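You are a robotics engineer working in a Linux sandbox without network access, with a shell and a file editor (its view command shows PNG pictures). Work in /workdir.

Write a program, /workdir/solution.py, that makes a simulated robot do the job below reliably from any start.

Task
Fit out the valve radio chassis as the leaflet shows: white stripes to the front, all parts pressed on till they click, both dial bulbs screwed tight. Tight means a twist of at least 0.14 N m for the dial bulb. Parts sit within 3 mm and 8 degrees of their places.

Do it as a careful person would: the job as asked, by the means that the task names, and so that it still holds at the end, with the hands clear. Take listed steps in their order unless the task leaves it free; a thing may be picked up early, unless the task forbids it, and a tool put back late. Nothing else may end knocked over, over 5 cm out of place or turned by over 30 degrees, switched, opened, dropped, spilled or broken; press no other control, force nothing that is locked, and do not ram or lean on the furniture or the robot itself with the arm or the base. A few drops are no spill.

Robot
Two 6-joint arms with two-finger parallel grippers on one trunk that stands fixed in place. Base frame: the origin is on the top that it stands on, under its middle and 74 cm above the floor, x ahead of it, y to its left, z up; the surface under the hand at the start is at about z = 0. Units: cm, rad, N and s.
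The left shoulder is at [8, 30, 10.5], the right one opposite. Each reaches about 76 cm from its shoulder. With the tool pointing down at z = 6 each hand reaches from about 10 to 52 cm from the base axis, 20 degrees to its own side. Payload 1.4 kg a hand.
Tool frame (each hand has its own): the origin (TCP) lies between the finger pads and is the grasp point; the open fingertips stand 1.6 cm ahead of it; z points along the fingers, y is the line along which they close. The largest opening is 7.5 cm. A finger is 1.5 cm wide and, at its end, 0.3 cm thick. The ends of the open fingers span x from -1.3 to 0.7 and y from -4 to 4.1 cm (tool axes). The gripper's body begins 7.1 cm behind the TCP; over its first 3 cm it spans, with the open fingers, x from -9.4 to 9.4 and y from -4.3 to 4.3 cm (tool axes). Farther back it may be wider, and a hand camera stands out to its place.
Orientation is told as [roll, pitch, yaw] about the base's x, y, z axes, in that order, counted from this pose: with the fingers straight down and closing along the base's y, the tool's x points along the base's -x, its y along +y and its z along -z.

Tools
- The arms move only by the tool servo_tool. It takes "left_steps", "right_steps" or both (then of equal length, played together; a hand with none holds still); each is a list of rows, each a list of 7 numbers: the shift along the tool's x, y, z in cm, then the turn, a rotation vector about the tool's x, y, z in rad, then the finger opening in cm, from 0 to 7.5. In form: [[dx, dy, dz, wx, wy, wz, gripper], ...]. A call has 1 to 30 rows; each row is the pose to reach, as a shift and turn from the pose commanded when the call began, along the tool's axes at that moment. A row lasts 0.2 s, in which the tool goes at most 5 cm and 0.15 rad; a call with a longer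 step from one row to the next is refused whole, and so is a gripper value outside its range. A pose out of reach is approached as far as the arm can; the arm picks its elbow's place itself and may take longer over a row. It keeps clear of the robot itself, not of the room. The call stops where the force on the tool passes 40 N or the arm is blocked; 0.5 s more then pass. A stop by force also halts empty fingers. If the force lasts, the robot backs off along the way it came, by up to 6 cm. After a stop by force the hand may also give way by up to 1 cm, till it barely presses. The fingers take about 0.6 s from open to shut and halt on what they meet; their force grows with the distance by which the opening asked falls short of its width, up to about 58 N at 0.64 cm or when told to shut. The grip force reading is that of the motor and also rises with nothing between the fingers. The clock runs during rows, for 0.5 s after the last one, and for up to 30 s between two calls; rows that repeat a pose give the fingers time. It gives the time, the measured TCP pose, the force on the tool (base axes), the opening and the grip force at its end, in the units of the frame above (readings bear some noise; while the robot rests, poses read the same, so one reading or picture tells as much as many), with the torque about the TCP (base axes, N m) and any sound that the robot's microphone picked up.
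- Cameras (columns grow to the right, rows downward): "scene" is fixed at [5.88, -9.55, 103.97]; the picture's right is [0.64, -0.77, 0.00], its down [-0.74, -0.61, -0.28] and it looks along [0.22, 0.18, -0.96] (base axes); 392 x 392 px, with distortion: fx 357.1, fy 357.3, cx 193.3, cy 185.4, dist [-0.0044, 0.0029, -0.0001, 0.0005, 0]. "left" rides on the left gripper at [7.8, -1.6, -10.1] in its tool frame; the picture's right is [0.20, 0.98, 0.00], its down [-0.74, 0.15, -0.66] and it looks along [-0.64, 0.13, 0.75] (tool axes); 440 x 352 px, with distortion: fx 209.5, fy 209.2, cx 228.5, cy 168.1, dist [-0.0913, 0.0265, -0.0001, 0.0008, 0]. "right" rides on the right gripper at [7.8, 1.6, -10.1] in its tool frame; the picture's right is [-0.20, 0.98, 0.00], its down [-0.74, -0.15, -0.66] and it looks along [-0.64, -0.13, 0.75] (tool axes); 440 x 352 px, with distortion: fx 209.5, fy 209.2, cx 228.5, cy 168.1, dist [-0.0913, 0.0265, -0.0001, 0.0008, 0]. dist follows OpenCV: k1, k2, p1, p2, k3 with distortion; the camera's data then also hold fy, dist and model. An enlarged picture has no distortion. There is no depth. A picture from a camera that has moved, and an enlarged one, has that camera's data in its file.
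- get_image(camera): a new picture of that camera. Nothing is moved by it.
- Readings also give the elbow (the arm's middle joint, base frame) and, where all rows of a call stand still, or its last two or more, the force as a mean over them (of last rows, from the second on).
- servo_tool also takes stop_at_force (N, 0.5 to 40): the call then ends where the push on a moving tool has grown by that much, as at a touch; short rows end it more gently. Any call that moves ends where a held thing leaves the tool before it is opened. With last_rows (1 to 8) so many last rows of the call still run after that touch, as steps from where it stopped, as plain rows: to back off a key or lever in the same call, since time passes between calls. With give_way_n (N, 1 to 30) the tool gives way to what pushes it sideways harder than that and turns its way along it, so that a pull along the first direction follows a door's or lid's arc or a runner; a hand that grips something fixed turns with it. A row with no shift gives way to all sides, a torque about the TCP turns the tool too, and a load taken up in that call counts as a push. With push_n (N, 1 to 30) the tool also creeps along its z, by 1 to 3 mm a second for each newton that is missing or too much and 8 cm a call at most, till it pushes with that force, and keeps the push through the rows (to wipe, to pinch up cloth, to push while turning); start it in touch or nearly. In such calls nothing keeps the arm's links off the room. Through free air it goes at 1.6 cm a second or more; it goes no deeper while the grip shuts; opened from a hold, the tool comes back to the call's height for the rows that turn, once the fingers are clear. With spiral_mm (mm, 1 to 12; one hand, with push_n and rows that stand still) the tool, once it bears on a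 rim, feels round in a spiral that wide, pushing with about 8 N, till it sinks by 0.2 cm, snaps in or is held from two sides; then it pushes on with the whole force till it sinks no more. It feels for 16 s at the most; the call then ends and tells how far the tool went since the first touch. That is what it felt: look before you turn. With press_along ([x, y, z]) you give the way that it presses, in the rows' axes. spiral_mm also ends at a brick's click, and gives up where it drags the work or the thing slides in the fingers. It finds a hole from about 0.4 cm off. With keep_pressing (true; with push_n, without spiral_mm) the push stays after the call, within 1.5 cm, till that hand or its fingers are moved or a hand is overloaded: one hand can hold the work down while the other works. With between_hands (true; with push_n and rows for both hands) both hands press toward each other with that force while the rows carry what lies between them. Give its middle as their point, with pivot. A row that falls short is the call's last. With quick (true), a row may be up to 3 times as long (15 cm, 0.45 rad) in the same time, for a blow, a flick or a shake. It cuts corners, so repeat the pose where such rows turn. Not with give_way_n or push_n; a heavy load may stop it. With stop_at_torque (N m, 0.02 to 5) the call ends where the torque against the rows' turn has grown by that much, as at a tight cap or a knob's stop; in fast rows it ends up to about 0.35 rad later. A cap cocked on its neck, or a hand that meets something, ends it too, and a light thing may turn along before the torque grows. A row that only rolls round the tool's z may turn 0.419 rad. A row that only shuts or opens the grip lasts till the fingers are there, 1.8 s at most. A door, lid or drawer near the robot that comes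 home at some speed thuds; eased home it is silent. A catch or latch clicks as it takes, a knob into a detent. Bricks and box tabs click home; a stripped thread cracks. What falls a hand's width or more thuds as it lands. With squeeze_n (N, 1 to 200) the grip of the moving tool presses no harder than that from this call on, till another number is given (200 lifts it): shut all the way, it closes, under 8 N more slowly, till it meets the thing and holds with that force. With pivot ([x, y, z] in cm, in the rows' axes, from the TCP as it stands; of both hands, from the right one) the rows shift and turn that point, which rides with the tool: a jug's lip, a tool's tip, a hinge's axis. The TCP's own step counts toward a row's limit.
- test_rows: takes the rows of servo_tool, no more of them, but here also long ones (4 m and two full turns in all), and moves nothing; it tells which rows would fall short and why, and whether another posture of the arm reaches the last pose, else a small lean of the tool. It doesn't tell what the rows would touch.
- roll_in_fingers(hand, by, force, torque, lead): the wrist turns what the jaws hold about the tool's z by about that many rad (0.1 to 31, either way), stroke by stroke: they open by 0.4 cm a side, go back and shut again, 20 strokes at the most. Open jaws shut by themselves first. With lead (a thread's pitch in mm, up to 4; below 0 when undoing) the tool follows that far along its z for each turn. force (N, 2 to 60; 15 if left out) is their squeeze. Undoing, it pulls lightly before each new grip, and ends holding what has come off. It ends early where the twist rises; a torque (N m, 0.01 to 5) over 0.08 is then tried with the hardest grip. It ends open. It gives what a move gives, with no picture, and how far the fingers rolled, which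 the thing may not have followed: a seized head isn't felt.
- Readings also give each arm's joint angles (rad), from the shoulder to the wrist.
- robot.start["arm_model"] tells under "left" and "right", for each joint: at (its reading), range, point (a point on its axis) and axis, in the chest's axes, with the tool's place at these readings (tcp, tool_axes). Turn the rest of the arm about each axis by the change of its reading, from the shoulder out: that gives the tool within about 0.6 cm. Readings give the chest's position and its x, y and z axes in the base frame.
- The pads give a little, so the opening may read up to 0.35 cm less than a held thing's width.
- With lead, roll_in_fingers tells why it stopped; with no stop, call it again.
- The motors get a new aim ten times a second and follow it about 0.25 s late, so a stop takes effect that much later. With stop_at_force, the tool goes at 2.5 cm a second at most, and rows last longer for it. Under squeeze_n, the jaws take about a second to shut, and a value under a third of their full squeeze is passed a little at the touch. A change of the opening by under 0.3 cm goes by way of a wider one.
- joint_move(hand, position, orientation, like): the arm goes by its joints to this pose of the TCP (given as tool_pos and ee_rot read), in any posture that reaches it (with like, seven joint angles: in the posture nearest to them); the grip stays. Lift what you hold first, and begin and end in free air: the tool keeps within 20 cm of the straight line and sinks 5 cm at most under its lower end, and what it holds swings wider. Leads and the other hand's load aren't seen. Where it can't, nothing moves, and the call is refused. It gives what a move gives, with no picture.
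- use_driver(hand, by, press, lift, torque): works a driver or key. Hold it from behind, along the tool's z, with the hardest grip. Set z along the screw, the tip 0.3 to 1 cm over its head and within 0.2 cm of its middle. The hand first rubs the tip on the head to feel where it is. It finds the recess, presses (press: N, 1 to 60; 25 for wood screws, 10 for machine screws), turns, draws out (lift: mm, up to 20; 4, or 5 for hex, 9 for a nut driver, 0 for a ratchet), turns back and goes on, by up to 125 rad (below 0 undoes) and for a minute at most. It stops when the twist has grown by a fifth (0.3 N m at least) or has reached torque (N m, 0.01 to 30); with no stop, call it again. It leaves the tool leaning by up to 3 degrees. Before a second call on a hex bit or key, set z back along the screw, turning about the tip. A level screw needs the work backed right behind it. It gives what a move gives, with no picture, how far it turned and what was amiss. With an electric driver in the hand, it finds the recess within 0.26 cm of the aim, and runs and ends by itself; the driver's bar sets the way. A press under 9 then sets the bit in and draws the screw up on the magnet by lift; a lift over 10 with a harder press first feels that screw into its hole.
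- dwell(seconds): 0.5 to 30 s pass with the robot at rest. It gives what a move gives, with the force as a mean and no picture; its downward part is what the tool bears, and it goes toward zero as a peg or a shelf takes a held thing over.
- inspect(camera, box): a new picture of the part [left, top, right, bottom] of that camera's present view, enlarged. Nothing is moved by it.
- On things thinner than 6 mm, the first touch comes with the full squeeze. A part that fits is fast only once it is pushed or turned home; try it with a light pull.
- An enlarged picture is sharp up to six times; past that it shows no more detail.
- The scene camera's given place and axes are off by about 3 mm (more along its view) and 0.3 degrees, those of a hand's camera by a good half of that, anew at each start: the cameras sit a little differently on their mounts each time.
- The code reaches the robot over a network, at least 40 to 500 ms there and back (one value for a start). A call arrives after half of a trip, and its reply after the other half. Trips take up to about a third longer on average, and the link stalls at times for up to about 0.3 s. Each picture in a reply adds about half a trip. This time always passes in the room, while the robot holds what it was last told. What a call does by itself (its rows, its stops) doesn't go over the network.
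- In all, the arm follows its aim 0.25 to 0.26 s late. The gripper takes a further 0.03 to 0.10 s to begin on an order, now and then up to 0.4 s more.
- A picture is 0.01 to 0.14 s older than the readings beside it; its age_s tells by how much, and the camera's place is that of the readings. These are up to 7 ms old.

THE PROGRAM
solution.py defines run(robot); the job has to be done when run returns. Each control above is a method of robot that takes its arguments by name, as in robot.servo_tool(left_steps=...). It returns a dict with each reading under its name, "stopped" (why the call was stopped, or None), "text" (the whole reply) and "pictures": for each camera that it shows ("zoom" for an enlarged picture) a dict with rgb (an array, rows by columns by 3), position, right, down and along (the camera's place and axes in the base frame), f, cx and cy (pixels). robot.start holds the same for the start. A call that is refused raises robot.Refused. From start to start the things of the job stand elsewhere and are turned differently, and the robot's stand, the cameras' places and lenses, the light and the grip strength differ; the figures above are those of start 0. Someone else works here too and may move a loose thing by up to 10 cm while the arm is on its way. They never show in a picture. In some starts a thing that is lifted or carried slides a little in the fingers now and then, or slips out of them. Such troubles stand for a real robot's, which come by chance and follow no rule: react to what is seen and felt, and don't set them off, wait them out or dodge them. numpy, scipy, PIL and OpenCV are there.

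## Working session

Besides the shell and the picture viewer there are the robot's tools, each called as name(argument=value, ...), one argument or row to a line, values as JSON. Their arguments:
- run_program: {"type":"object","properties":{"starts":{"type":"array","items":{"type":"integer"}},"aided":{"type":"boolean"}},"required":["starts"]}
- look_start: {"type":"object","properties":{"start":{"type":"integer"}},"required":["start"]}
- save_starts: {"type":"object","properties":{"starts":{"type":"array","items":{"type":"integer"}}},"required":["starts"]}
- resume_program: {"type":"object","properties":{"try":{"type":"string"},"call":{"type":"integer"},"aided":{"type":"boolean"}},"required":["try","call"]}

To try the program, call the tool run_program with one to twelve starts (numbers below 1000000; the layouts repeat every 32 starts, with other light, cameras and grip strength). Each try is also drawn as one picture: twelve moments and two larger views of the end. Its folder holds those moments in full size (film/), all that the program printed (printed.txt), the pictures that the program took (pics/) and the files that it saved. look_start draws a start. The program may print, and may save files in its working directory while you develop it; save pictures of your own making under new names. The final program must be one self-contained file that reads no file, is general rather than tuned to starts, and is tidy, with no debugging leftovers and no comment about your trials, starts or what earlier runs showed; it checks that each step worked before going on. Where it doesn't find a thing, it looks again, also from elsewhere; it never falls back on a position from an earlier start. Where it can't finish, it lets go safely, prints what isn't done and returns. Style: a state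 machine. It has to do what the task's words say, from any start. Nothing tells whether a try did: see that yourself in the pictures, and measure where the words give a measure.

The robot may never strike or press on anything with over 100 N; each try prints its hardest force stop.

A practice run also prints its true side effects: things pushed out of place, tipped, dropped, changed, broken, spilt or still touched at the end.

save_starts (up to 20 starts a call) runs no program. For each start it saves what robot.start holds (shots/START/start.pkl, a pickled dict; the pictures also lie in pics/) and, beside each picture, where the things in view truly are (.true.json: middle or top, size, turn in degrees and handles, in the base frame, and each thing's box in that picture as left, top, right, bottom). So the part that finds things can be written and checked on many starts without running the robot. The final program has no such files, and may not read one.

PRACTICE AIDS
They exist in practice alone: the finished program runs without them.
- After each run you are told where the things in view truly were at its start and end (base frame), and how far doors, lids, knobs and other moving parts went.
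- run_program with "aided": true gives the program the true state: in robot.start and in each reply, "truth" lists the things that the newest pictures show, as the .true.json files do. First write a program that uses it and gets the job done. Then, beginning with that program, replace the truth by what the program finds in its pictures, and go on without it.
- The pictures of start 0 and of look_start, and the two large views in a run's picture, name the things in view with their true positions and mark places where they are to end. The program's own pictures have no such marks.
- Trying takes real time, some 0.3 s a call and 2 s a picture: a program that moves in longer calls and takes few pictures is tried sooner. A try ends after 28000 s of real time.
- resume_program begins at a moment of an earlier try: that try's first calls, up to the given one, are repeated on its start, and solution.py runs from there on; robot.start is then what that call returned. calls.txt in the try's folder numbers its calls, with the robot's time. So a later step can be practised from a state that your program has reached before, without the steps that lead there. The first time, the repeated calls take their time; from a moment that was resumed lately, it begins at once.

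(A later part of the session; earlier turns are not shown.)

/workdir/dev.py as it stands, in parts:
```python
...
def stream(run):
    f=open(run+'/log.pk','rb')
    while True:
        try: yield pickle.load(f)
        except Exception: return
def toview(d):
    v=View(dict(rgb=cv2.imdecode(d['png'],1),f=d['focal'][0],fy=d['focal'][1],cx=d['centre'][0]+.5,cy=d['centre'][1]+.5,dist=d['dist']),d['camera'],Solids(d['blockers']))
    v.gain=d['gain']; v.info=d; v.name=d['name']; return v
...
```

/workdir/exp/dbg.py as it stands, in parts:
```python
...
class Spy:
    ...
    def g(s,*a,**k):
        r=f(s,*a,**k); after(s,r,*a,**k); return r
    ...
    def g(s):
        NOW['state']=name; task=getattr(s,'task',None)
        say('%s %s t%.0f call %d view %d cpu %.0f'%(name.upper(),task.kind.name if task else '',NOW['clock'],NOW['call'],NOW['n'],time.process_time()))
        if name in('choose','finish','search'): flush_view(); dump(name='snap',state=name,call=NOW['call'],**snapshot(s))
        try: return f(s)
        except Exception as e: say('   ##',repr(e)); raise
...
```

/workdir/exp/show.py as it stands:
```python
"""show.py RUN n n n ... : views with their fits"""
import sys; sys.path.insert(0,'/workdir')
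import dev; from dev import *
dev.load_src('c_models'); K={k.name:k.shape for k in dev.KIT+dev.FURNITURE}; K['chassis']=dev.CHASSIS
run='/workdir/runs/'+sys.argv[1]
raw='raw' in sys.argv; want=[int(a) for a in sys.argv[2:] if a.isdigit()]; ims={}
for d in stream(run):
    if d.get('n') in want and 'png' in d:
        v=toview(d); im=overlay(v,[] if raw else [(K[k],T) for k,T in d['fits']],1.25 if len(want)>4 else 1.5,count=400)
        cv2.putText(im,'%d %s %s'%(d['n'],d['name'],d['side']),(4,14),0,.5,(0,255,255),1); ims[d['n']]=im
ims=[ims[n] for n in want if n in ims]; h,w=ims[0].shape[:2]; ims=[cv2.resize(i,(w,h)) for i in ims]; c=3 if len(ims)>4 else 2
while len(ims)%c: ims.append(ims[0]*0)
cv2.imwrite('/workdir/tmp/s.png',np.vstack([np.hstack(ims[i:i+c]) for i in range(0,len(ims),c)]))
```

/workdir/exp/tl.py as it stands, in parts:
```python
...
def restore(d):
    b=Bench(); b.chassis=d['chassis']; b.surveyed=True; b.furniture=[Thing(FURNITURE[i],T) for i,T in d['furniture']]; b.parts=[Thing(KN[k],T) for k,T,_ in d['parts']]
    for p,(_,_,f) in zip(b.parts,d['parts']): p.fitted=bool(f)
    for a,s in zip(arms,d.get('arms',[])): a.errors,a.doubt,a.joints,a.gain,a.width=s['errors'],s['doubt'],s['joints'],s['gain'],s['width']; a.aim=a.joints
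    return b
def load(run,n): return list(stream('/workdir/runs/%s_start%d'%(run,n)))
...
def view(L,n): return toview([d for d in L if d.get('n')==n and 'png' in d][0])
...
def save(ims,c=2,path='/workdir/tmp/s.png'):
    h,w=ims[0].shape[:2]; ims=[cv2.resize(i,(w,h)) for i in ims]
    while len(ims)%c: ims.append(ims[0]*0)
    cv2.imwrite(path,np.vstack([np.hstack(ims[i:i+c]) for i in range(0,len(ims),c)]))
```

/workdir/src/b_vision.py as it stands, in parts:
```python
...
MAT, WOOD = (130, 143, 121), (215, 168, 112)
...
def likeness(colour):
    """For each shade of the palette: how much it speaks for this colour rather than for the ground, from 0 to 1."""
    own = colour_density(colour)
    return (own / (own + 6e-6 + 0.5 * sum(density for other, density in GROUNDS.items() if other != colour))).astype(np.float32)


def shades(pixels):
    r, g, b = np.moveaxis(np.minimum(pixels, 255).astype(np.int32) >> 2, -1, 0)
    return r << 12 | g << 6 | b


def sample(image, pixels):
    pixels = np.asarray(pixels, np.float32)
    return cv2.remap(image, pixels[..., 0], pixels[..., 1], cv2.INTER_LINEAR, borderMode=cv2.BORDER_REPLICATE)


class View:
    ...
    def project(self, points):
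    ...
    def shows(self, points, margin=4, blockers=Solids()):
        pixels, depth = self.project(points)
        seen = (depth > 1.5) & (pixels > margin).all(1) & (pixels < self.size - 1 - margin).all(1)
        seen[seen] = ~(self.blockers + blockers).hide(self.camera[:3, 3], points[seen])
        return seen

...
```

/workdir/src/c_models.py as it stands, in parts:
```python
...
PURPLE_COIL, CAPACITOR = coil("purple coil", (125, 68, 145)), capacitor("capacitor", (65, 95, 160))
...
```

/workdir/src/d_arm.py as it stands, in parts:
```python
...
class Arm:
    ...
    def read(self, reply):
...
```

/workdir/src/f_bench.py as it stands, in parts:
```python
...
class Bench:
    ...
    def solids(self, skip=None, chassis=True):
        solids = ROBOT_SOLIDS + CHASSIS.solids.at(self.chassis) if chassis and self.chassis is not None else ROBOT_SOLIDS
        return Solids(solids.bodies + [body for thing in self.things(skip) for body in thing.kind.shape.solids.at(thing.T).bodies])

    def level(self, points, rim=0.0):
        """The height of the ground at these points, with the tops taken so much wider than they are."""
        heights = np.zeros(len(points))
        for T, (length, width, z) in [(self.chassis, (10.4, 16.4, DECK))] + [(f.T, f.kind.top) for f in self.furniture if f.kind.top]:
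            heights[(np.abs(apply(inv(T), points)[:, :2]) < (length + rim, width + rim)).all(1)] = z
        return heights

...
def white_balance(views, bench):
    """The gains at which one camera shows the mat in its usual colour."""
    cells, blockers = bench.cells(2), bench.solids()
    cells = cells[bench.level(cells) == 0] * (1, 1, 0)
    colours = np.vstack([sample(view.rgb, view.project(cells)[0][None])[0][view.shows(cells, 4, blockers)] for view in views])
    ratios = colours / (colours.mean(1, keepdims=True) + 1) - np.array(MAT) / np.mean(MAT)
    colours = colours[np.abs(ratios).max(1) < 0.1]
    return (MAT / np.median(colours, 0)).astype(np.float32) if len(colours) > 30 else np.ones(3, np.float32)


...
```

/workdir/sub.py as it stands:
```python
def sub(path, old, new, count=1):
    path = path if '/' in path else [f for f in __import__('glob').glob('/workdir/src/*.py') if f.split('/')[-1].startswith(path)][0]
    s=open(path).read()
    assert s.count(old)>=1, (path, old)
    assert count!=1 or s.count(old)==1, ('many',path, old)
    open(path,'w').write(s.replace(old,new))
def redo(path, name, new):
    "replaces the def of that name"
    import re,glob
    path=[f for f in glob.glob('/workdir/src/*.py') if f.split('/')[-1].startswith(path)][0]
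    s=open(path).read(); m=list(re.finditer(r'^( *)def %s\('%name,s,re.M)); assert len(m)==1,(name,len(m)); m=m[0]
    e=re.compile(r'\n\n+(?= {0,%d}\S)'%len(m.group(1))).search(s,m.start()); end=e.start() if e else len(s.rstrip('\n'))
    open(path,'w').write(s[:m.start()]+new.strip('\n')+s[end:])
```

View /workdir/tmp/s.png

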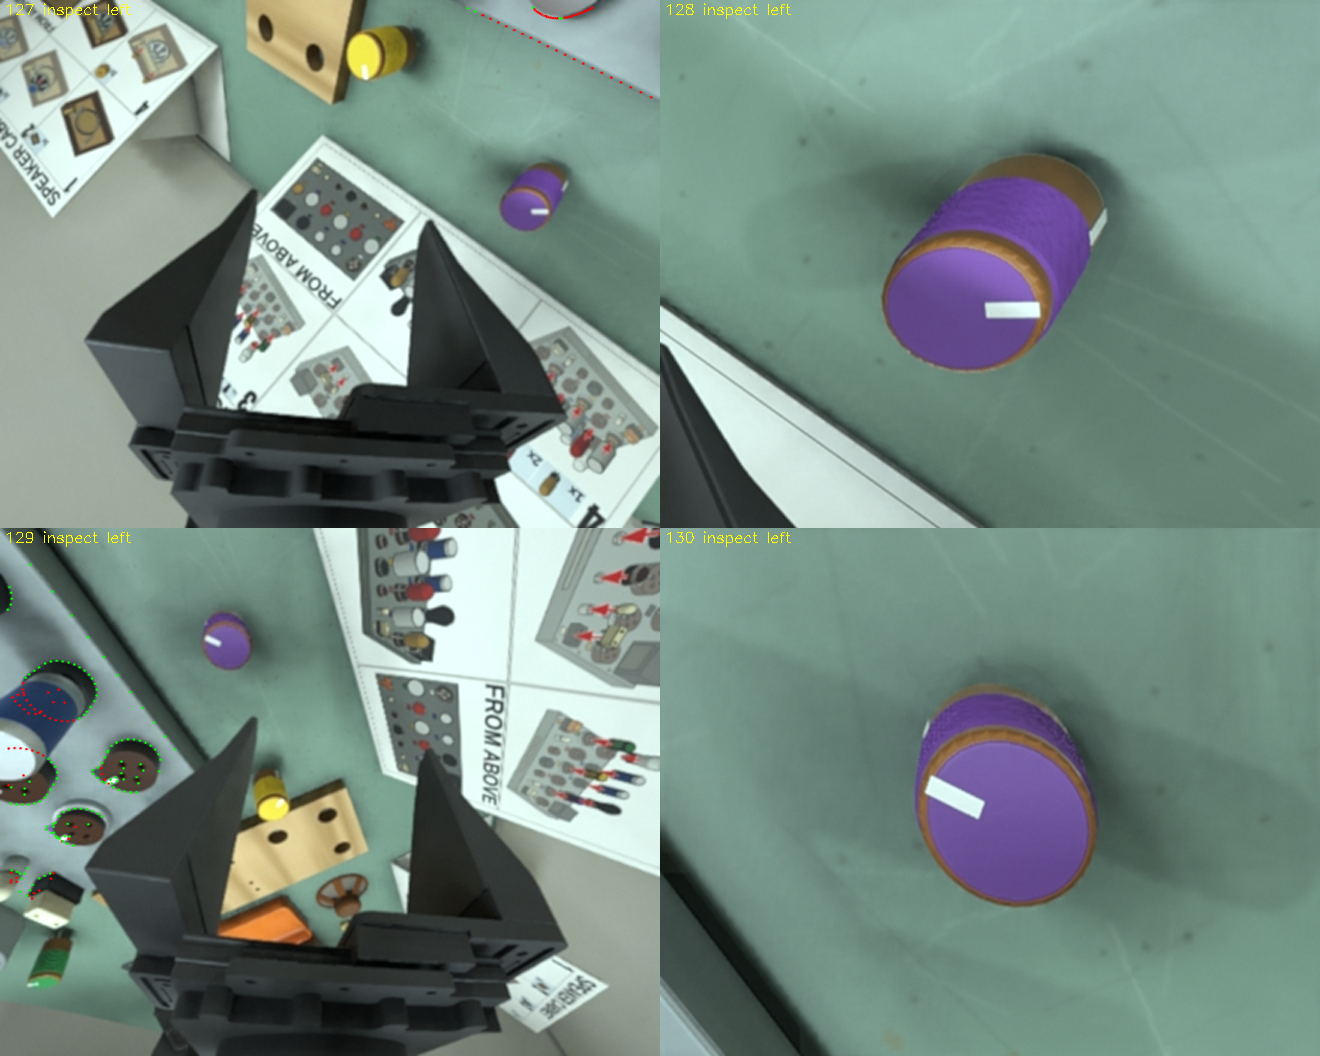

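```bash
cd /workdir && sed -n 248,300p src/b_vision.py; sed -n 128,312p src/c_models.py
```

```text
    def paint(self, colour, where=slice(None)):
        """How much the pixels look like this colour."""
        if self.shades is None:
            self.shades = shades(cv2.GaussianBlur(self.rgb.astype(np.float32), (0, 0), 0.8) * self.gain)
        return likeness(tuple(int(c) for c in colour))[self.shades[where]]

    def facing(self, spots, poses):
        eyes = apply(inv(poses), self.camera[:3, 3])
        return (unit(eyes - spots[:, :3]) * spots[:, 3:6]).sum(-1)

    def spot_matches(self, spots, poses, blockers=None):
        """For each pose and spot: how well its colour is met (0 to 1), and how squarely it is seen."""
        points, facing = apply(poses, spots[:, :3]), self.facing(spots, poses)
        pixels, depth = self.project(points)
        seen = (facing > 0.2) & (depth > 1.5) & (pixels > 0).all(-1) & (pixels < self.size - 1).all(-1)
        if blockers is not None:
            seen[seen] = self.shows(points[seen], 0, blockers)
        x, y = np.rint(np.where(seen[..., None], pixels, 0)).astype(int).transpose(2, 0, 1)
        matches = np.zeros(seen.shape)
        for colour in np.unique(spots[:, 6:], axis=0):
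            k = (spots[:, 6:] == colour).all(1)
            matches[:, k] = self.paint(colour, (y[:, k], x[:, k]))
        return matches, seen * facing

    def gradients(self):
        if self.slopes is None:
            smooth = cv2.GaussianBlur(self.rgb.astype(np.float32), (0, 0), 0.7)
            self.slopes = [cv2.Sobel(smooth, cv2.CV_32F, i, 1 - i, scale=1 / 8) for i in (1, 0)]
        return self.slopes

    def edge_maps(self):
        """How much each pixel looks like an edge, for eight directions."""
        if self.maps is None:
            gx, gy = self.gradients()
            xx, yy, xy = (gx * gx).sum(2), (gy * gy).sum(2), (gx * gy).sum(2)
            a = np.arange(8, dtype=np.float32)[:, None, None] * np.float32(np.pi / 8)
            c, s = np.cos(a), np.sin(a)
            strength = np.sqrt(np.maximum(c * c * xx + 2 * c * s * xy + s * s * yy, 0))
            strength = np.maximum(strength - 1.5 * np.roll(strength, 4, 0) - 1.0, 0)
            self.maps = strength / (strength + 6)
        return self.maps

    def normals(self, points, tangents):
        """Pixels of edge points and the directions across the edges, towards their first faces."""
        pixels = self.project(points)[0]
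        along = unit(self.project(points + 0.01 * tangents)[0] - pixels)
        return pixels, np.stack([along[:, 1], -along[:, 0]], 1)

    def nearest_edges(self, pixels, normals, tones, reach):
        """How far across each point the likeliest edge lies, and how clear it is (0 to 1)."""
        steps = np.arange(-int(reach) - 1, int(reach) + 2)
        where = pixels[:, None] + steps[None, :, None] * normals[:, None]
        gx, gy = (sample(g, where) for g in self.gradients())
# ---------------------------------------------------------------- the parts
# A part's origin is the middle of its body's underside; z runs up its axis and -x through its stripe.
AZIMUTHS = 24
TURNS = pose(rot_z(np.arange(AZIMUTHS) * 2 * np.pi / AZIMUTHS))
LYING, BLOCK_FLIP = rot_y(np.pi / 2), pose(rot(np.pi * EX), 1.94 * EZ)


class Kind:
    """A kind of part: how it looks, how it may lie, and where it may be held.

    Going to its seat, it is among other things from `rise` above it, has to be well aligned from `entry` above it,
    and is pressed on with `push` at the most.
    """

    def __init__(self, name, shape, colour, middle, profile, tail, heights, backs, turns=AZIMUTHS, stripe=None):
        self.name, self.shape, self.colour, self.middle = name, shape.done(), colour, np.array([0, 0, middle])
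        self.radius, self.top, self.tail = max(r for r, _ in profile), profile[-1][1], tail
        self.heights, self.backs, self.turns = heights, backs, turns
        self.entry, self.rise, self.lift, self.push = tail, tail, max(tail + 0.4, 1.3), 24
        self.stripe = None if stripe is None else np.array(stripe, float)
        self.bulk = [post_at(0, 0, r, low, high) for (r, high), low in zip(profile, [-tail] + [z for _, z in profile])]
        levels = np.linspace(self.radius - tail, self.top - self.radius, 4)
        self.balls = np.array([(0, 0, z, self.radius) for z in levels])
        self.widths = np.full(AZIMUTHS, 2 * self.radius)
        self.lying, self.erect = pose(LYING, self.radius * EZ), pose(p=[tail * EZ])
        self.stands, self.holes = True, (None, [])
        self.pinches = [((0, 0, z), EY, 2 * self.radius) for z in np.linspace(0.2, 0.8, 5) * self.top]

    def rests(self, upright):
        """How it stands or lies on a level, turned every way that looks different, its middle over the origin."""
        poses = self.erect if upright else TURNS @ self.lying
        return shifted(poses, -apply(poses, self.middle)[:, 0] * (1, 1, 0))


def add_pins(s, places, radius, length, weight=1.0):
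    for x, y in places:
        s.lathe(x, y, [(radius - 0.08, -length, None, False), (radius, 0.15 - length, None, None), (radius, 0, None, None)], weight, 16)


def valve(name, colour, glass, height):
    s = Shape()
    s.lathe(0, 0, [(1.525, 0, VALVE_BASE, False), (1.525, 2.15, VALVE_BASE, True)])
    s.lathe(0, 0, [(r, z, colour, False if k else None) for k, (r, z) in enumerate(glass)])
    s.patch([(-1.55, 0.18, 0.07), (-1.55, -0.18, 0.07), (-1.55, -0.18, 2.05), (-1.55, 0.18, 2.05)], WHITE, VALVE_BASE, 2.0)
    add_pins(s, PINS, 0.16, 1.5)
    radii, levels = np.array(glass).T
    s.band(1.525, [1.0], VALVE_BASE)
    for z in (4.0, 6.0, 7.5):
        s.band(np.interp(z, levels, radii), [z], colour or (115, 112, 98))
    s.lid(0.7, levels[-1] - 0.2, colour or (115, 112, 98))
    profile = [(1.1, 0), (1.6, 3.0), (radii.max(), levels[-1] - 1.0), (1.35, levels[-1])]
    stripe = [(-1.55, 0, z, -1, 0, 0) for z in (0.45, 1.05, 1.65)]
    kind = Kind(name, s, colour or VALVE_BASE, 6.0 if colour else 1.0, profile, 1.5, [height], [0, 0.5], 1, stripe)
    kind.stands, kind.holes = False, (RACK, VALVE_HOLES)
    return kind


def coil(name, colour):
    s = Shape()
    s.lathe(0, 0, [(1.48, 0, FORMER, True), (1.48, 1.45, colour, None), (1.55, 1.5, colour, True), (1.55, 3.95, colour, True),
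                   (1.48, 4.0, FORMER, None), (1.48, 4.5, FORMER, False), (1.38, 4.58, FORMER, False)])
    s.disc(0, 0, 4.6, 1.33, colour, FORMER)
    s.patch([(-1.42, -0.165, 4.62), (-0.47, -0.165, 4.62), (-0.47, 0.165, 4.62), (-1.42, 0.165, 4.62)], WHITE, colour, 2.0, (0, 1, 2))
    s.patch([(-1.5, 0.165, 0.07), (-1.5, -0.165, 0.07), (-1.5, -0.165, 1.4), (-1.5, 0.165, 1.4)], WHITE, FORMER, 1.0, (1, 3))
    add_pins(s, PINS, 0.16, 1.5)
    s.band(1.55, [2.0, 3.4], colour)
    s.band(1.48, [0.6], FORMER)
    s.lid(0.8, 4.6, colour)
    stripe = [(x, 0, 4.62, 0, 0, 1) for x in (-0.8, -1.0, -1.2)]
    kind = Kind(name, s, colour, 3.0, [(1.1, 0), (1.55, 4.6)], 1.5, [3.2], [0, 0.5], 1, stripe)
    kind.pinches.append(((0, 0, 1.55), EZ, 6.1))
    return kind


def capacitor(name, colour):
    s = Shape()
    s.lathe(0, 0, [(1.39, 0, None, True), (1.39, 0.47, None, None), (1.5, 0.52, METAL, True), (1.5, 1.4, colour, True),
                   (1.5, 6.0, METAL, True), (1.5, 6.65, None, False), (1.35, 6.8, None, True)])
    add_pins(s, [(0, 0)], 0.4, 1.5)
    s.band(1.5, [1.9, 3.7, 5.5], colour)
    s.band(1.5, [0.9], METAL)
    s.band(0.4, [-0.8], METAL)
    s.lid(0.8, 6.8, WHITE)
    kind = Kind(name, s, colour, 3.7, [(0.4, 0), (1.5, 6.8)], 1.5, [4.2, 5.4], [0, 0.5])
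    kind.stands, kind.holes = False, (RACK, CAPACITOR_HOLES)
    return kind


def can(name):
    s = Shape()
    s.lathe(0, 0, [(2.2, 0, None, False), (2.2, 7.0, None, True), (2.02, 7.2, None, True)])
    s.lid(0.7, 7.2, WHITE)
    s.lid(1.8, 7.2, WHITE)
    s.band(2.2, [5.5], (150, 145, 130))
    kind = Kind(name, s, WHITE, 7.2, [(2.2, 7.2)], 0, [6.3], [0, 0.5])
    kind.entry, kind.rise, kind.push = 0.9, 6.3, 12
    return kind


def knob(name, colour, radius):
    s = Shape()
    s.lathe(0, 0, [(radius, 0, colour, False), (radius, 1.68, colour, False), (radius - 0.19, 1.9, colour, True)])
    s.band(radius, [0.9], colour)
    s.lid(0.7 * radius, 1.9, colour)
    kind = Kind(name, s, colour, 1.2, [(radius, 1.9)], 0, [1.0], [0.9, 1.15])
    kind.entry, kind.rise, kind.push = 1.05, 1.05, 12
    kind.balls = np.c_[(radius - 0.8) * circle(6) + 0.95 * EZ, np.full(6, 0.95)]
    return kind


def bulb(name, colour):
    s = Shape()
    s.lathe(0, 0, [(0.46, -0.9, None, False), (0.46, 0, None, None)], sides=16)
    s.lathe(0, 0, [(0.45, 0, None, False), (0.75, 0.45, None, False), (0.75, 1.6, None, False), (0.55, 2.08, None, False),
                   (0.2, 2.3, None, False)])
    s.band(0.75, [1.2], colour)
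    s.lid(0.4, 2.15, colour)
    s.band(0.46, [-0.5], BRASS)
    kind = Kind(name, s, colour, 1.2, [(0.46, 0), (0.75, 2.3)], 0.9, [1.3], [0.8, 1.0, 1.2])
    kind.stands, kind.holes, kind.entry = False, (BOARD, BULB_HOLES), 0.72
    return kind


def block(name, colour):
    s = Shape()
    s.rounded_box((-0.8, -1.6, 0), (0.8, 1.6, 1.94), 0.21, colour)
    add_pins(s, [(0, 0.95), (0, -0.95)], 0.19, 1.5, 0.5)
    for y in (0.95, -0.95):
        s.disc(0, y, 1.95, 0.19, BRASS, colour)
    s.tint([(0, y, z) for y in (0.95, -0.95) for z in (-0.6, -1.1)], EX, METAL)
    s.tint([(0, y, z) for y in (0.95, -0.95) for z in (-0.6, -1.1)], -EX, METAL)
    for side in (1, -1):
        s.tint([(0.8 * side, y, z) for y in (-1.1, 0, 1.1) for z in (0.45, 1.45)], side * EX, colour)
        s.tint([(0, 1.6 * side, z) for z in (0.5, 1.4)], side * EY, colour)
        s.tint([(0, y, 0.95 + 0.95 * side) for y in (-0.4, 0.4)], side * EZ, colour)
    kind = Kind(name, s, colour, 0.95, [(1.8, 1.9)], 1.5, [0.8, 1.0], [0.95, 1.15, 1.35, 1.55], 2)
    kind.bulk = [block_at((-0.8, -1.6, 0), (0.8, 1.6, 1.9)), block_at((-0.2, -1.16, -1.5), (0.2, 1.16, 0))]
    kind.balls = np.array([(0, y, z, r) for y in (-0.96, 0.96) for z, r in ((0.95, 1.05), (-1.2, 0.3))])
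    kind.widths, kind.lying, kind.stands = np.array([3.2, 1.6, 3.2, 1.6]), pose(LYING, 0.8 * EZ), False
    kind.pinches = [((0, 0, z), EY, 3.2) for z in (0.25, 0.7, 1.2, 1.65)] + [((0, y, 0.23), EZ, 3.35) for y in (0.95, -0.95)]
    kind.holes = BOARD, BLOCK_HOLES
    kind.erect = np.concatenate([TURNS[:12] @ BLOCK_FLIP, TURNS @ pose(rot(np.pi / 2 * EX), 1.6 * EZ)])
    return kind


def block_pins():
    s = Shape()
    add_pins(s, [(0, 0.95), (0, -0.95)], 0.19, 1.5)
    s.bodies.append(box_planes((-0.8, -1.6, 0), (0.8, 1.6, 1.94)))
    return s.done()


STRAIGHT_GLASS = ((1.44, 2.15), (1.70, 3.2), (1.70, 7.55), (1.14, 8.62), (0.37, 9.0))
RED_VALVE = valve("red valve", (165, 45, 38), STRAIGHT_GLASS, 6.8)
GOLD_VALVE = valve("gold valve", (175, 130, 55), STRAIGHT_GLASS, 6.8)
BLACK_VALVE = valve("black valve", (52, 49, 46), ((1.41, 2.15), (1.45, 3.2), (2.1, 6.65), (2.06, 7.7), (1.43, 8.97), (0.43, 9.4)), 7.4)
CLEAR_VALVE = valve("clear valve", None, ((1.4, 2.15), (1.5, 3.25), (2.05, 6.0), (1.95, 6.8), (1.36, 8.26), (1.34, 9.15), (0.5, 9.9)), 6.6)
GREEN_COIL, YELLOW_COIL = coil("green coil", (65, 140, 65)), coil("yellow coil", (225, 180, 45))
PURPLE_COIL, CAPACITOR = coil("purple coil", (125, 68, 145)), capacitor("capacitor", (65, 95, 160))
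BROWN_KNOB, BLACK_KNOB = knob("brown knob", (72, 46, 36), 1.28), knob("black knob", (50, 48, 45), 1.88)
ORANGE_BLOCK, CREAM_BLOCK = block("orange block", ORANGE), block("cream block", (240, 230, 190))
BLOCKS, BLOCK_PINS = (ORANGE_BLOCK, CREAM_BLOCK), block_pins()
LOOKALIKES = (RED_VALVE, GOLD_VALVE, GREEN_COIL, YELLOW_COIL, PURPLE_COIL) + BLOCKS
CAN, BULB = can("screening can"), bulb("dial bulb", (218, 202, 160))

# The leaflet's steps: each part's kind and where its origin goes on the chassis. Low parts come before tall neighbours.
STEPS = [[(BULB, (FRONT_ROW, 9.6, 6.0)), (BULB, (FRONT_ROW, -9.6, 6.0)),
          (BROWN_KNOB, (FRONT_ROW, 4.9, 4.8)), (BROWN_KNOB, (FRONT_ROW, -4.9, 4.8)), (BLACK_KNOB, (FRONT_ROW, 0, 4.8)),
          (ORANGE_BLOCK, (FRONT_ROW, 14.0, SOCKET_TOP)), (CREAM_BLOCK, (FRONT_ROW, -14.0, SOCKET_TOP))],
         [(CAPACITOR, (BACK_ROW, 1.0, SOCKET_TOP)), (CAPACITOR, (BACK_ROW, 7.2, SOCKET_TOP)),
          (PURPLE_COIL, (MIDDLE_ROW, -8.4, SOCKET_TOP)), (YELLOW_COIL, (MIDDLE_ROW, 2.8, SOCKET_TOP)),
          (GREEN_COIL, (MIDDLE_ROW, 14.0, SOCKET_TOP)),
          (BLACK_VALVE, (BACK_ROW, -5.6, SOCKET_TOP)), (CLEAR_VALVE, (BACK_ROW, 13.5, SOCKET_TOP))],
         [(CAN, (MIDDLE_ROW, -8.4, DECK)), (CAN, (MIDDLE_ROW, 2.8, DECK)), (CAN, (MIDDLE_ROW, 14.0, DECK)),
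          (GOLD_VALVE, (MIDDLE_ROW, -14.0, SOCKET_TOP)), (RED_VALVE, (MIDDLE_ROW, -2.8, SOCKET_TOP)),
          (RED_VALVE, (MIDDLE_ROW, 8.4, SOCKET_TOP))]]
KIT = [kind for step in STEPS for kind, _ in step]
KINDS = list(dict.fromkeys(KIT))
# How a kit is laid out: where on which plank a kind may be, and on which levels it may stand (True) or lie (False).
LIES = [(0.0, False), (BOARD_TOP, False)]
USUAL = {**{kind: (*kind.holes, []) for kind in (RED_VALVE, GOLD_VALVE, BLACK_VALVE, CLEAR_VALVE, BULB)},
         **{kind: (*kind.holes, LIES) for kind in (CAPACITOR, ORANGE_BLOCK, CREAM_BLOCK)},
         **{kind: (BOARD, COIL_HOLES, LIES + [(0.0, True), (BOARD_TOP, True)]) for kind in (PURPLE_COIL, YELLOW_COIL, GREEN_COIL)},
         **{kind: (None, [], [(BOARD_TOP, True)]) for kind in (BLACK_KNOB, BROWN_KNOB)},
         CAN: (RACK, [(12.8, 3.5), (-12.8, 3.5), (-12.8, -3.5)], [(BOARD_TOP, True)])}
```

```bash
cd /workdir && grep -n "def shades" -B6 -A32 src/b_vision.py; cat > exp/t107.py <<'E'
exec(open('/workdir/exp/tl.py').read())
L=load('029',47)
for n,px in((128,(300,215)),(130,(230,200))):
    v=view(L,n); c=v.rgb[px[1]-4:px[1]+4,px[0]-90-4:px[0]-90+4].reshape(-1,3).mean(0) if n==128 else v.rgb[px[1]-4:px[1]+4,px[0]-4:px[0]+4].reshape(-1,3).mean(0)
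    print(n,c,v.gain,c*v.gain, likeness(PURPLE_COIL.colour)[shades((c*v.gain)[None,None].astype('f'))], 'mat',v.rgb[20:60,20:60].reshape(-1,3).mean(0)*v.gain,MAT)
E
python exp/t107.py
```

```text
189-def likeness(colour):
190-    """For each shade of the palette: how much it speaks for this colour rather than for the ground, from 0 to 1."""
191-    own = colour_density(colour)
192-    return (own / (own + 6e-6 + 0.5 * sum(density for other, density in GROUNDS.items() if other != colour))).astype(np.float32)
193-
194-
195:def shades(pixels):
196-    r, g, b = np.moveaxis(np.minimum(pixels, 255).astype(np.int32) >> 2, -1, 0)
197-    return r << 12 | g << 6 | b
198-
199-
200-def sample(image, pixels):
201-    pixels = np.asarray(pixels, np.float32)
202-    return cv2.remap(image, pixels[..., 0], pixels[..., 1], cv2.INTER_LINEAR, borderMode=cv2.BORDER_REPLICATE)
203-
204-
205-class View:
206-    """A picture with its lens, the place of its camera and what is known to block its sight."""
207-
208-    def __init__(self, picture, camera=None, blockers=Solids()):
209-        self.rgb = np.asarray(picture["rgb"], np.uint8)
210-        self.size = np.array(self.rgb.shape[1::-1])
211-        self.focal = np.array([picture["f"], picture.get("fy", picture["f"])])
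212-        self.centre = np.array([picture["cx"], picture["cy"]]) - 0.5
213-        self.dist = np.array(picture.get("dist", np.zeros(5)), float)
214-        if camera is None:
215-            u, _, v = np.linalg.svd(np.array([picture["right"], picture["down"], picture["along"]]).T)
216-            camera = pose(u @ v, picture["position"])
217-        self.camera, self.blockers = camera, blockers
218-        self.gain = np.ones(3, np.float32)
219-        self.slopes = self.maps = self.shades = None
220-
221-    def project(self, points):
222-        local = (points - self.camera[:3, 3]) @ self.camera[:3, :3]
223-        flat = local[..., :2] / np.maximum(local[..., 2:], 0.1)
224-        if self.dist.any():
225-            k1, k2, p1, p2, k3 = self.dist
226-            x, y = flat[..., :1], flat[..., 1:]
227-            r2 = np.minimum(x * x + y * y, 3.0)
128 [ 97.719  72.172 139.828] [1.032 1.029 1.008] [100.821  74.249 140.993] [[0.314]] mat [127.727 165.014 145.791] (130, 143, 121)
130 [106.859  81.797 151.469] [1.032 1.029 1.008] [110.252  84.151 152.731] [[0.105]] mat [132.617 167.075 151.622] (130, 143, 121)
```

```bash
cd /workdir && sed -n 165,192p src/b_vision.py; cat > exp/t108.py <<'E'
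exec(open('/workdir/exp/tl.py').read())
import glob
np.set_printoptions(precision=2,suppress=True,linewidth=200)
for r in sys.argv[1:]:
  for d in sorted(glob.glob('runs/%s_start*'%r),key=lambda s:int(s.split('start')[1])):
    n=int(d.split('start')[1]); V={'left':[],'right':[]}; b=None; g={}
    for e in stream('/workdir/'+d):
        if e['name']=='snap' and b is None and e['parts']: b=restore(e); g={a.side:a.gain.copy() for a in arms}; break
        if 'png' in e and e['name'] in('calibrate','survey'): V[e['side']].append(toview(e))
    cells=b.cells(2); cells=cells[b.level(cells)==0]*(1,1,0); bl=b.solids(); out=[]
    for s in V:
        if not V[s]: continue
        per=[sample(v.rgb,v.project(cells)[0][None])[0][v.shows(cells,4,bl)] for v in V[s]]
        c=np.vstack(per).astype(float); med=np.median(c,0)
        ch=np.array([np.median(p/p.mean(1,keepdims=True),0) for p in per if len(p)>30])
        out.append('%s used %s plain %s sd %s'%(s[0],g[s],MAT/med,ch.std(0)))
    print(r,n,*out,sep=' | ')
E
python exp/t108.py 029 026
```

```text
# ---------------------------------------------------------------- pictures
MAT, WOOD = (130, 143, 121), (215, 168, 112)


PALETTE = np.stack(np.meshgrid(*[np.arange(1.5, 256, 4, dtype=np.float32)] * 3, indexing="ij"), -1).reshape(-1, 3)


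def colour_density(colour):
    """How likely each shade of the palette is on a surface of this colour: in shadow, in the light, or glossy."""
    colour, density = np.array(colour, float), 0.0
    for share, light, gloss in ((0.35, 0.5, 0), (0.45, 0.95, 0), (0.2, 0.85, 50)):
        mean = np.minimum(light * colour + gloss, 248)
        covariance = 0.16 ** 2 * np.outer(colour, colour) + (9 + 0.5 * gloss) ** 2 + (2.5 + mean.max() / 50) ** 2 * np.eye(3)
        root = np.linalg.inv(np.linalg.cholesky(covariance)).astype(np.float32)
        off = (PALETTE - mean.astype(np.float32)) @ root.T
        density = density + share * np.linalg.det(root) * (1 + np.einsum("ij,ij->i", off, off) / 8) ** -5.5
    return density


GROUNDS = {colour: colour_density(colour) for colour in (MAT, WOOD)}


@lru_cache(None)
def likeness(colour):
    """For each shade of the palette: how much it speaks for this colour rather than for the ground, from 0 to 1."""
    own = colour_density(colour)
    return (own / (own + 6e-6 + 0.5 * sum(density for other, density in GROUNDS.items() if other != colour))).astype(np.float32)
029 | 22 | l used [1.13 1.11 1.13] plain [1.14 1.12 1.14] sd [0.   0.01 0.  ] | r used [1.02 0.97 0.96] plain [1.01 0.97 0.95] sd [0.   0.01 0.  ]
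029 | 26 | l used [1.13 1.12 1.11] plain [1.14 1.12 1.12] sd [0.   0.01 0.  ] | r used [0.94 0.95 0.95] plain [0.95 0.95 0.96] sd [0. 0. 0.]
029 | 36 | l used [1.02 1.04 1.08] plain [1.03 1.04 1.09] sd [0.   0.01 0.  ] | r used [1.07 1.08 1.1 ] plain [1.07 1.08 1.11] sd [0.   0.01 0.  ]
029 | 41 | l used [1.25 1.22 1.19] plain [1.25 1.22 1.19] sd [0.   0.01 0.  ] | r used [1.12 1.1  1.11] plain [1.12 1.1  1.11] sd [0.   0.01 0.  ]
029 | 42 | l used [1.   1.02 1.04] plain [1.01 1.04 1.06] sd [0.   0.01 0.  ] | r used [0.87 0.88 0.89] plain [0.88 0.89 0.9 ] sd [0. 0. 0.]
029 | 44 | l used [1.02 1.01 1.03] plain [1.02 1.03 1.04] sd [0.   0.01 0.01] | r used [0.98 1.01 1.05] plain [0.98 1.01 1.06] sd [0. 0. 0.]
029 | 45 | l used [1.13 1.09 1.13] plain [1.13 1.1  1.13] sd [0.   0.01 0.  ] | r used [1.03 1.01 1.03] plain [1.03 1.01 1.03] sd [0.   0.01 0.  ]
029 | 46 | l used [1.09 1.09 1.11] plain [1.09 1.09 1.11] sd [0.   0.01 0.  ] | r used [1.18 1.13 1.1 ] plain [1.17 1.13 1.1 ] sd [0. 0. 0.]
029 | 47 | l used [1.03 1.03 1.01] plain [1.07 0.92 0.87] sd [0.02 0.02 0.01] | r used [0.93 0.94 0.95] plain [0.94 0.95 0.97] sd [0.01 0.01 0.  ]
029 | 48 | l used [1.06 1.05 1.06] plain [1.07 1.07 1.07] sd [0.   0.01 0.  ] | r used [1.12 1.15 1.22] plain [1.14 1.18 1.23] sd [0. 0. 0.]
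029 | 50 | l used [1.38 1.36 1.36] plain [1.38 1.36 1.38] sd [0.   0.01 0.01] | r used [1.07 1.04 1.02] plain [1.07 1.05 1.03] sd [0. 0. 0.]
029 | 66 | l used [0.89 0.91 0.9 ] plain [0.9  0.91 0.91] sd [0.   0.01 0.  ] | r used [1.35 1.29 1.23] plain [1.35 1.29 1.25] sd [0. 0. 0.]
026 | 22 | l used [1.12 1.1  1.11] plain [1.13 1.12 1.13] sd [0.   0.01 0.  ] | r used [0.98 0.93 0.92] plain [0.98 0.93 0.92] sd [0.   0.01 0.  ]
026 | 26 | l used [1.12 1.11 1.1 ] plain [1.12 1.11 1.1 ] sd [0.   0.01 0.  ] | r used [0.9 0.9 0.9] plain [0.9  0.91 0.91] sd [0. 0. 0.]
026 | 28 | l used [1.03 1.02 1.04] plain [1.04 1.03 1.05] sd [0.   0.01 0.  ] | r used [0.84 0.84 0.85] plain [0.85 0.85 0.86] sd [0.   0.01 0.  ]
026 | 30 | l used [1.02 1.01 1.04] plain [1.02 1.01 1.05] sd [0.   0.01 0.  ] | r used [1.   1.01 1.04] plain [1.01 1.02 1.06] sd [0.   0.01 0.  ]
026 | 32 | l used [1.   0.98 0.99] plain [1.   0.99 0.99] sd [0.   0.01 0.  ] | r used [1.21 1.16 1.17] plain [1.23 1.17 1.19] sd [0. 0. 0.]
026 | 33 | l used [1.16 1.16 1.22] plain [1.16 1.17 1.23] sd [0.   0.01 0.  ] | r used [1.07 1.12 1.2 ] plain [1.08 1.13 1.22] sd [0.   0.01 0.  ]
026 | 34 | l used [0.98 1.01 1.06] plain [0.98 1.02 1.07] sd [0.   0.01 0.  ] | r used [0.92 0.91 0.91] plain [0.93 0.92 0.92] sd [0. 0. 0.]
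026 | 35 | l used [0.96 0.95 0.92] plain [0.97 0.95 0.93] sd [0.   0.01 0.  ] | r used [1.07 1.04 1.01] plain [1.07 1.04 1.01] sd [0.   0.01 0.  ]
026 | 36 | l used [1.05 1.07 1.1 ] plain [1.06 1.08 1.12] sd [0.   0.01 0.01] | r used [1.07 1.07 1.09] plain [1.07 1.08 1.1 ] sd [0.   0.01 0.  ]
026 | 37 | l used [1.07 1.08 1.09] plain [1.08 1.08 1.1 ] sd [0.   0.01 0.  ] | r used [1.16 1.16 1.19] plain [1.17 1.17 1.19] sd [0. 0. 0.]
026 | 38 | l used [1.15 1.07 1.07] plain [1.16 1.07 1.07] sd [0.   0.01 0.01] | r used [0.85 0.88 0.91] plain [0.86 0.89 0.92] sd [0. 0. 0.]
026 | 39 | l used [0.98 0.96 0.98] plain [0.98 0.96 0.98] sd [0.   0.01 0.  ] | r used [1.12 1.12 1.14] plain [1.12 1.13 1.15] sd [0.   0.01 0.  ]
```

```bash
cd /workdir && cat > exp/t109.py <<'E'
exec(open('/workdir/exp/tl.py').read())
np.set_printoptions(precision=2,suppress=True,linewidth=200)
L=load('029',47); b=restore([e for e in L if e['name']=='snap' and e['parts']][0])
cells=b.cells(2); cells=cells[b.level(cells)==0]*(1,1,0); bl=b.solids(); ims=[]
for e in L:
    if 'png' in e and e['side']=='left' and e['name'] in('calibrate','survey','search'):
        v=toview(e); p=sample(v.rgb,v.project(cells)[0][None])[0][v.shows(cells,4,bl)].astype(float)
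        if len(p)>30 and len(ims)<14: print(e['n'],e['name'],len(p),np.median(p,0),np.median(p/p.mean(1,keepdims=True),0),(p/p.mean(1,keepdims=True)).std(0)); ims.append(v.rgb[...,::-1])
ims=ims[:5]+[toview([e for e in L if 'png' in e and e['side']=='right'][0]).rgb[...,::-1]]
save(ims,3)
E
python exp/t109.py
```

```text
1 calibrate 102 [125.  147.5 132.5] [0.96 1.06 1.  ] [0.12 0.07 0.1 ]
2 calibrate 198 [117.  151.5 135. ] [0.86 1.12 1.01] [0.09 0.04 0.1 ]
3 calibrate 115 [120. 154. 142.] [0.87 1.11 1.02] [0.02 0.02 0.01]
4 calibrate 244 [118.  152.5 136. ] [0.86 1.13 1.01] [0.07 0.03 0.08]
13 survey 107 [138. 175. 160.] [0.88 1.1  1.02] [0.04 0.02 0.04]
14 survey 148 [114.5 147.5 131.5] [0.86 1.13 1.01] [0.11 0.03 0.1 ]
15 survey 206 [122. 156. 140.] [0.86 1.12 1.02] [0.05 0.03 0.04]
16 survey 105 [124. 161. 146.] [0.87 1.11 1.02] [0.01 0.02 0.01]
17 survey 86 [114.5 147.  132.5] [0.87 1.12 1.01] [0.09 0.03 0.09]
18 survey 272 [131. 169. 152.] [0.87 1.12 1.01] [0.07 0.03 0.05]
19 survey 153 [125. 158. 146.] [0.87 1.11 1.02] [0.02 0.02 0.03]
20 survey 70 [118.  149.5 135.5] [0.88 1.11 1.01] [0.14 0.04 0.11]
21 survey 59 [123. 157. 142.] [0.87 1.12 1.01] [0.02 0.03 0.03]
22 search 191 [119. 156. 139.] [0.86 1.12 1.01] [0.07 0.03 0.08]
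```

View /workdir/tmp/s.png

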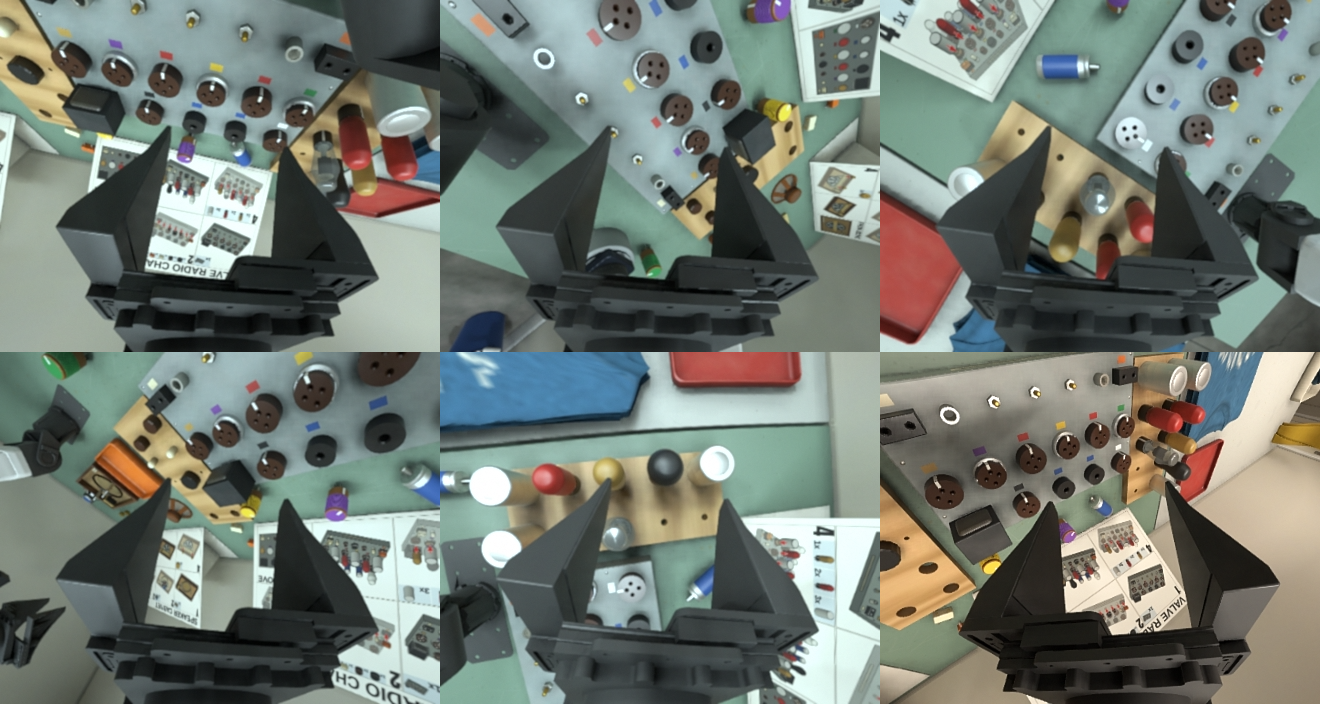

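```bash
cd /workdir && cat > tmp/e110.py <<'E'
from sub import *
sub('f','''    ratios = colours / (colours.mean(1, keepdims=True) + 1) - np.array(MAT) / np.mean(MAT)
    colours = colours[np.abs(ratios).max(1) < 0.1]
    return (MAT / np.median(colours, 0)).astype(np.float32) if len(colours) > 30 else np.ones(3, np.float32)''',
'''    return MAT / np.median(colours, 0) if len(colours) > 30 else np.ones(3)''')
E
PYTHONPATH=. python tmp/e110.py; ./lg 029 50 815 905 | head -60; cat exp/t93.py; python exp/t93.py 029 50
```

```text
CHECK t820 c535 v46
INSPECT t820 c535 v46 orange block
 best 0.47 n300 s0.3 view 48
 best 0.41 n266 s0.4 view 48
 pins 1 view 48
 sight_thing 0.46 n300 s0.2 view 48
 thing orange block True [37.04 32.62 0.74] [39.5 89.6]
 plan orange block cost 8.66 stops 42 213
APPROACH t825 c539 v48
 sight_thing 0.50 n195 s1.3 view 49
 thing orange block True [37.07 32.78 0.76] [-166.88 90.16]
 pick left 2029 of 800 z [0.25 0.02 -0.97]
GRIP t832 c542 v49
 down [0.01 -0.02 -0.05 -0.11 0.01 0.17] [-0.9 0.8 1.6]
 grip (0.0,) 3.38
 lifted F [1.3 0. -1.7]
CARRY t841 c549 v49
 goal False None [24.89 -5.3 0.8 ] [111.51 90. ] q [-1.08 0.57 1.34 1.27 -0.23 -1.68]
SET_DOWN t845 c551 v49
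 load [-0.07 0.01 -0.05 -0.11 -0.47 0.11]
 pins 1 view 50
 align [0.5] off [-0.01 -0.07 0.62 0.07 0.12 0.08] F [-1.7 1.2 3.9] w 3.38
 lower [-0.3 0.06] off [0.01 -0.11 0.59 -0.38 -0.1 0.07] F [0.3 -2. 9.2] w 3.38
RELEASE t854 c558 v50
 grip (4.28,) 4.3
 grip (7.5,) 7.46
INSPECT t860 c563 v50 orange block
 best 0.00 n0 s0.0 view 52
 best 0.00 n0 s0.0 view 52
 best 0.00 n0 s0.0 view 52
 best 0.00 n0 s0.0 view 52
 best 0.00 n0 s0.0 view 52
 best 0.00 n0 s0.0 view 52
 best 0.00 n0 s0.0 view 54
 best 0.00 n0 s0.0 view 54
 best 0.00 n0 s0.0 view 54
 best 0.00 n0 s0.0 view 54
 best 0.00 n0 s0.0 view 54
 best 0.00 n0 s0.0 view 54
SEARCH t871 c571 v54
 follow_planks 0.45 n75 s0.2 view 63
 missing ['orange block']
# jumps of things in the truth
exec(open('/workdir/exp/tl.py').read())
for n in map(int,sys.argv[2:]):
    L=load(sys.argv[1],n); last={}; clock=0; out=[]
    for d in L:
        if d['name']=='call': clock=d['r']['clock']
        if 'png' in d and d.get('truth'):
            by={}
            for t in d['truth']: by.setdefault(t['name'],[]).append(t)
            for name,ts in by.items():
                seen=last.setdefault(name,[])
                for t in ts:
                    p=np.array(t['centre'])
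                    old=[s for s in seen if np.linalg.norm(s[0]-p)<.35 and (name not in('valve radio chassis',) or abs(s[2]-t['yaw'])<1.5)]
                    if old: old[0][1]=(d['n'],clock)
                    else:
                        if seen and d['n']>19 and (p[2]<4.5 or 'valve' in name and p[2]<6.3 or 'can' in name and p[2]<5.7):
                            s=min(seen,key=lambda s:np.linalg.norm(s[0]-p))
                            if np.linalg.norm(s[0]-p)<11.5 and abs(s[0][2]-p[2])<.15: out.append('%s %s->%s v%d-%d(%s) t%d-%d'%(name.replace('valve radio ','').replace('fluted ',''),s[0][:2],p[:2],s[1][0],d['n'],d['name'],s[1][1],clock))
                        seen.append([p,(d['n'],clock),t['yaw']])
    print(n,'\n   '.join(out))
50 
```

```bash
cd /workdir && grep -n "def tray" -A32 src/c_models.py; grep -n "found" runs/029_start50/out.txt | head -6; python exp/show.py 029_start50 50 51 52 53
```

```text
92:def tray(usual):
93-    s, a, b, z = Shape(), 8.0, 6.5, 2.5
94-    s.patch([(a, 0.8 - b, z), (a, b - 0.8, z), (a - 0.8, b, z), (0.8 - a, b, z), (-a, b - 0.8, z), (-a, 0.8 - b, z),
95-             (0.8 - a, -b, z), (a - 0.8, -b, z)], ORANGE, MAT)
96-    s.bodies.append(box_planes((-a, -b, 0), (a, b, z)))
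97-    add_ground(s, a, b, z, ORANGE)
98-    walls = [block_at((-a, y - 0.3, 0), (a, y + 0.3, z)) for y in (0.3 - b, b - 0.3)]
99-    return Furniture("tray", s, walls + [block_at((x - 0.3, -b, 0), (x + 0.3, b, z)) for x in (0.3 - a, a - 0.3)], usual)
100-
101-
102-def speaker_basket(usual):
103-    s = Shape()
104-    s.lathe(0, 0, [(4.6, 0, RUST, False), (4.6, 0.25, RUST, False), (2.13, 2.6, RUST, None), (2.13, 4.13, RUST, True)])
105-    s.lid(1.5, 4.13, RUST)
106-    s.tint(4.2 * circle(12) + 0.5 * EZ, EZ, RUST)
107-    s.tint(5.3 * circle(12), EZ, MAT)
108-    return Furniture("speaker basket", s, [post_at(0, 0, r, 0, z) for r, z in ((4.6, 1.0), (3.7, 2.0), (2.6, 4.2))], usual)
109-
110-
111-def leaflet(usual):
112-    s, lean = Shape(), pose(rot_y(0.525))
113-    s.patch(apply(lean, [(0, 21.1, 0.5), (0, -21.1, 0.5), (0, -21.1, 30.6), (0, 21.1, 30.6)]), PAPER, None)
114-    s.bodies += [box_planes((0.05, -21.1, 0), (0.5, 21.1, 30.6)) @ inv(lean), box_planes((1.0, -21.1, 0), (15, 21.1, 0.5))]
115-    rim = [(0, y, 1.0) for y in range(-20, 21, 4)] + [(0, y, z) for y in (-20.6, 20.6) for z in range(2, 20, 3)]
116-    s.tint(apply(lean, rim), -lean[:3, 0], PAPER)
117-    s.tint([(-0.6, y, 0) for y in range(-20, 21, 4)] + [(x, y, 0) for y in (-22, 22) for x in range(0, 12, 2)], EZ, MAT)
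118-    return Furniture("leaflet", s, placed([block_at((-0.05, -21.2, 0), (13, 21.2, 30.8))], lean), usual)
119-
120-
121-COIL_HOLES, BLOCK_HOLES, BULB_HOLES = [(12.8, 3.5), (12.8, -3.5), (6.4, 3.5)], [(0, 3.5), (0, -3.5)], [(-6.4, 3.5), (-6.4, -3.5)]
122-VALVE_HOLES, CAPACITOR_HOLES = [(6.4, 3.5)] + BLOCK_HOLES + BULB_HOLES, [(12.8, -3.5), (6.4, -3.5)]
123-BOARD = plank("board", (5.0, -25.6, 0), {1.15: COIL_HOLES, 0.55: BULB_HOLES, 0.27: [(x, y + d) for x, y in BLOCK_HOLES for d in (0.95, -0.95)]})
124-RACK = plank("rack", (4.0, 26.0, 0), {1.15: VALVE_HOLES, 0.5: CAPACITOR_HOLES})
28:    found leaflet [47.32 37.04  0.  ] [-0.25  0.01]
29:    found leaflet [ 47.39 -24.     0.  ] [0.57 0.02]
30:    found board [29.1  10.98  0.  ] [-2.28  0.01]
31:    found rack [28.83 62.68 -0.  ] [-0.48  0.  ]
32:    found tray [22.09 -5.21  0.  ] [-0.19  0.  ]
33:    found speaker basket [38.13 -5.38 -0.  ] [-0.84  0.01]
```

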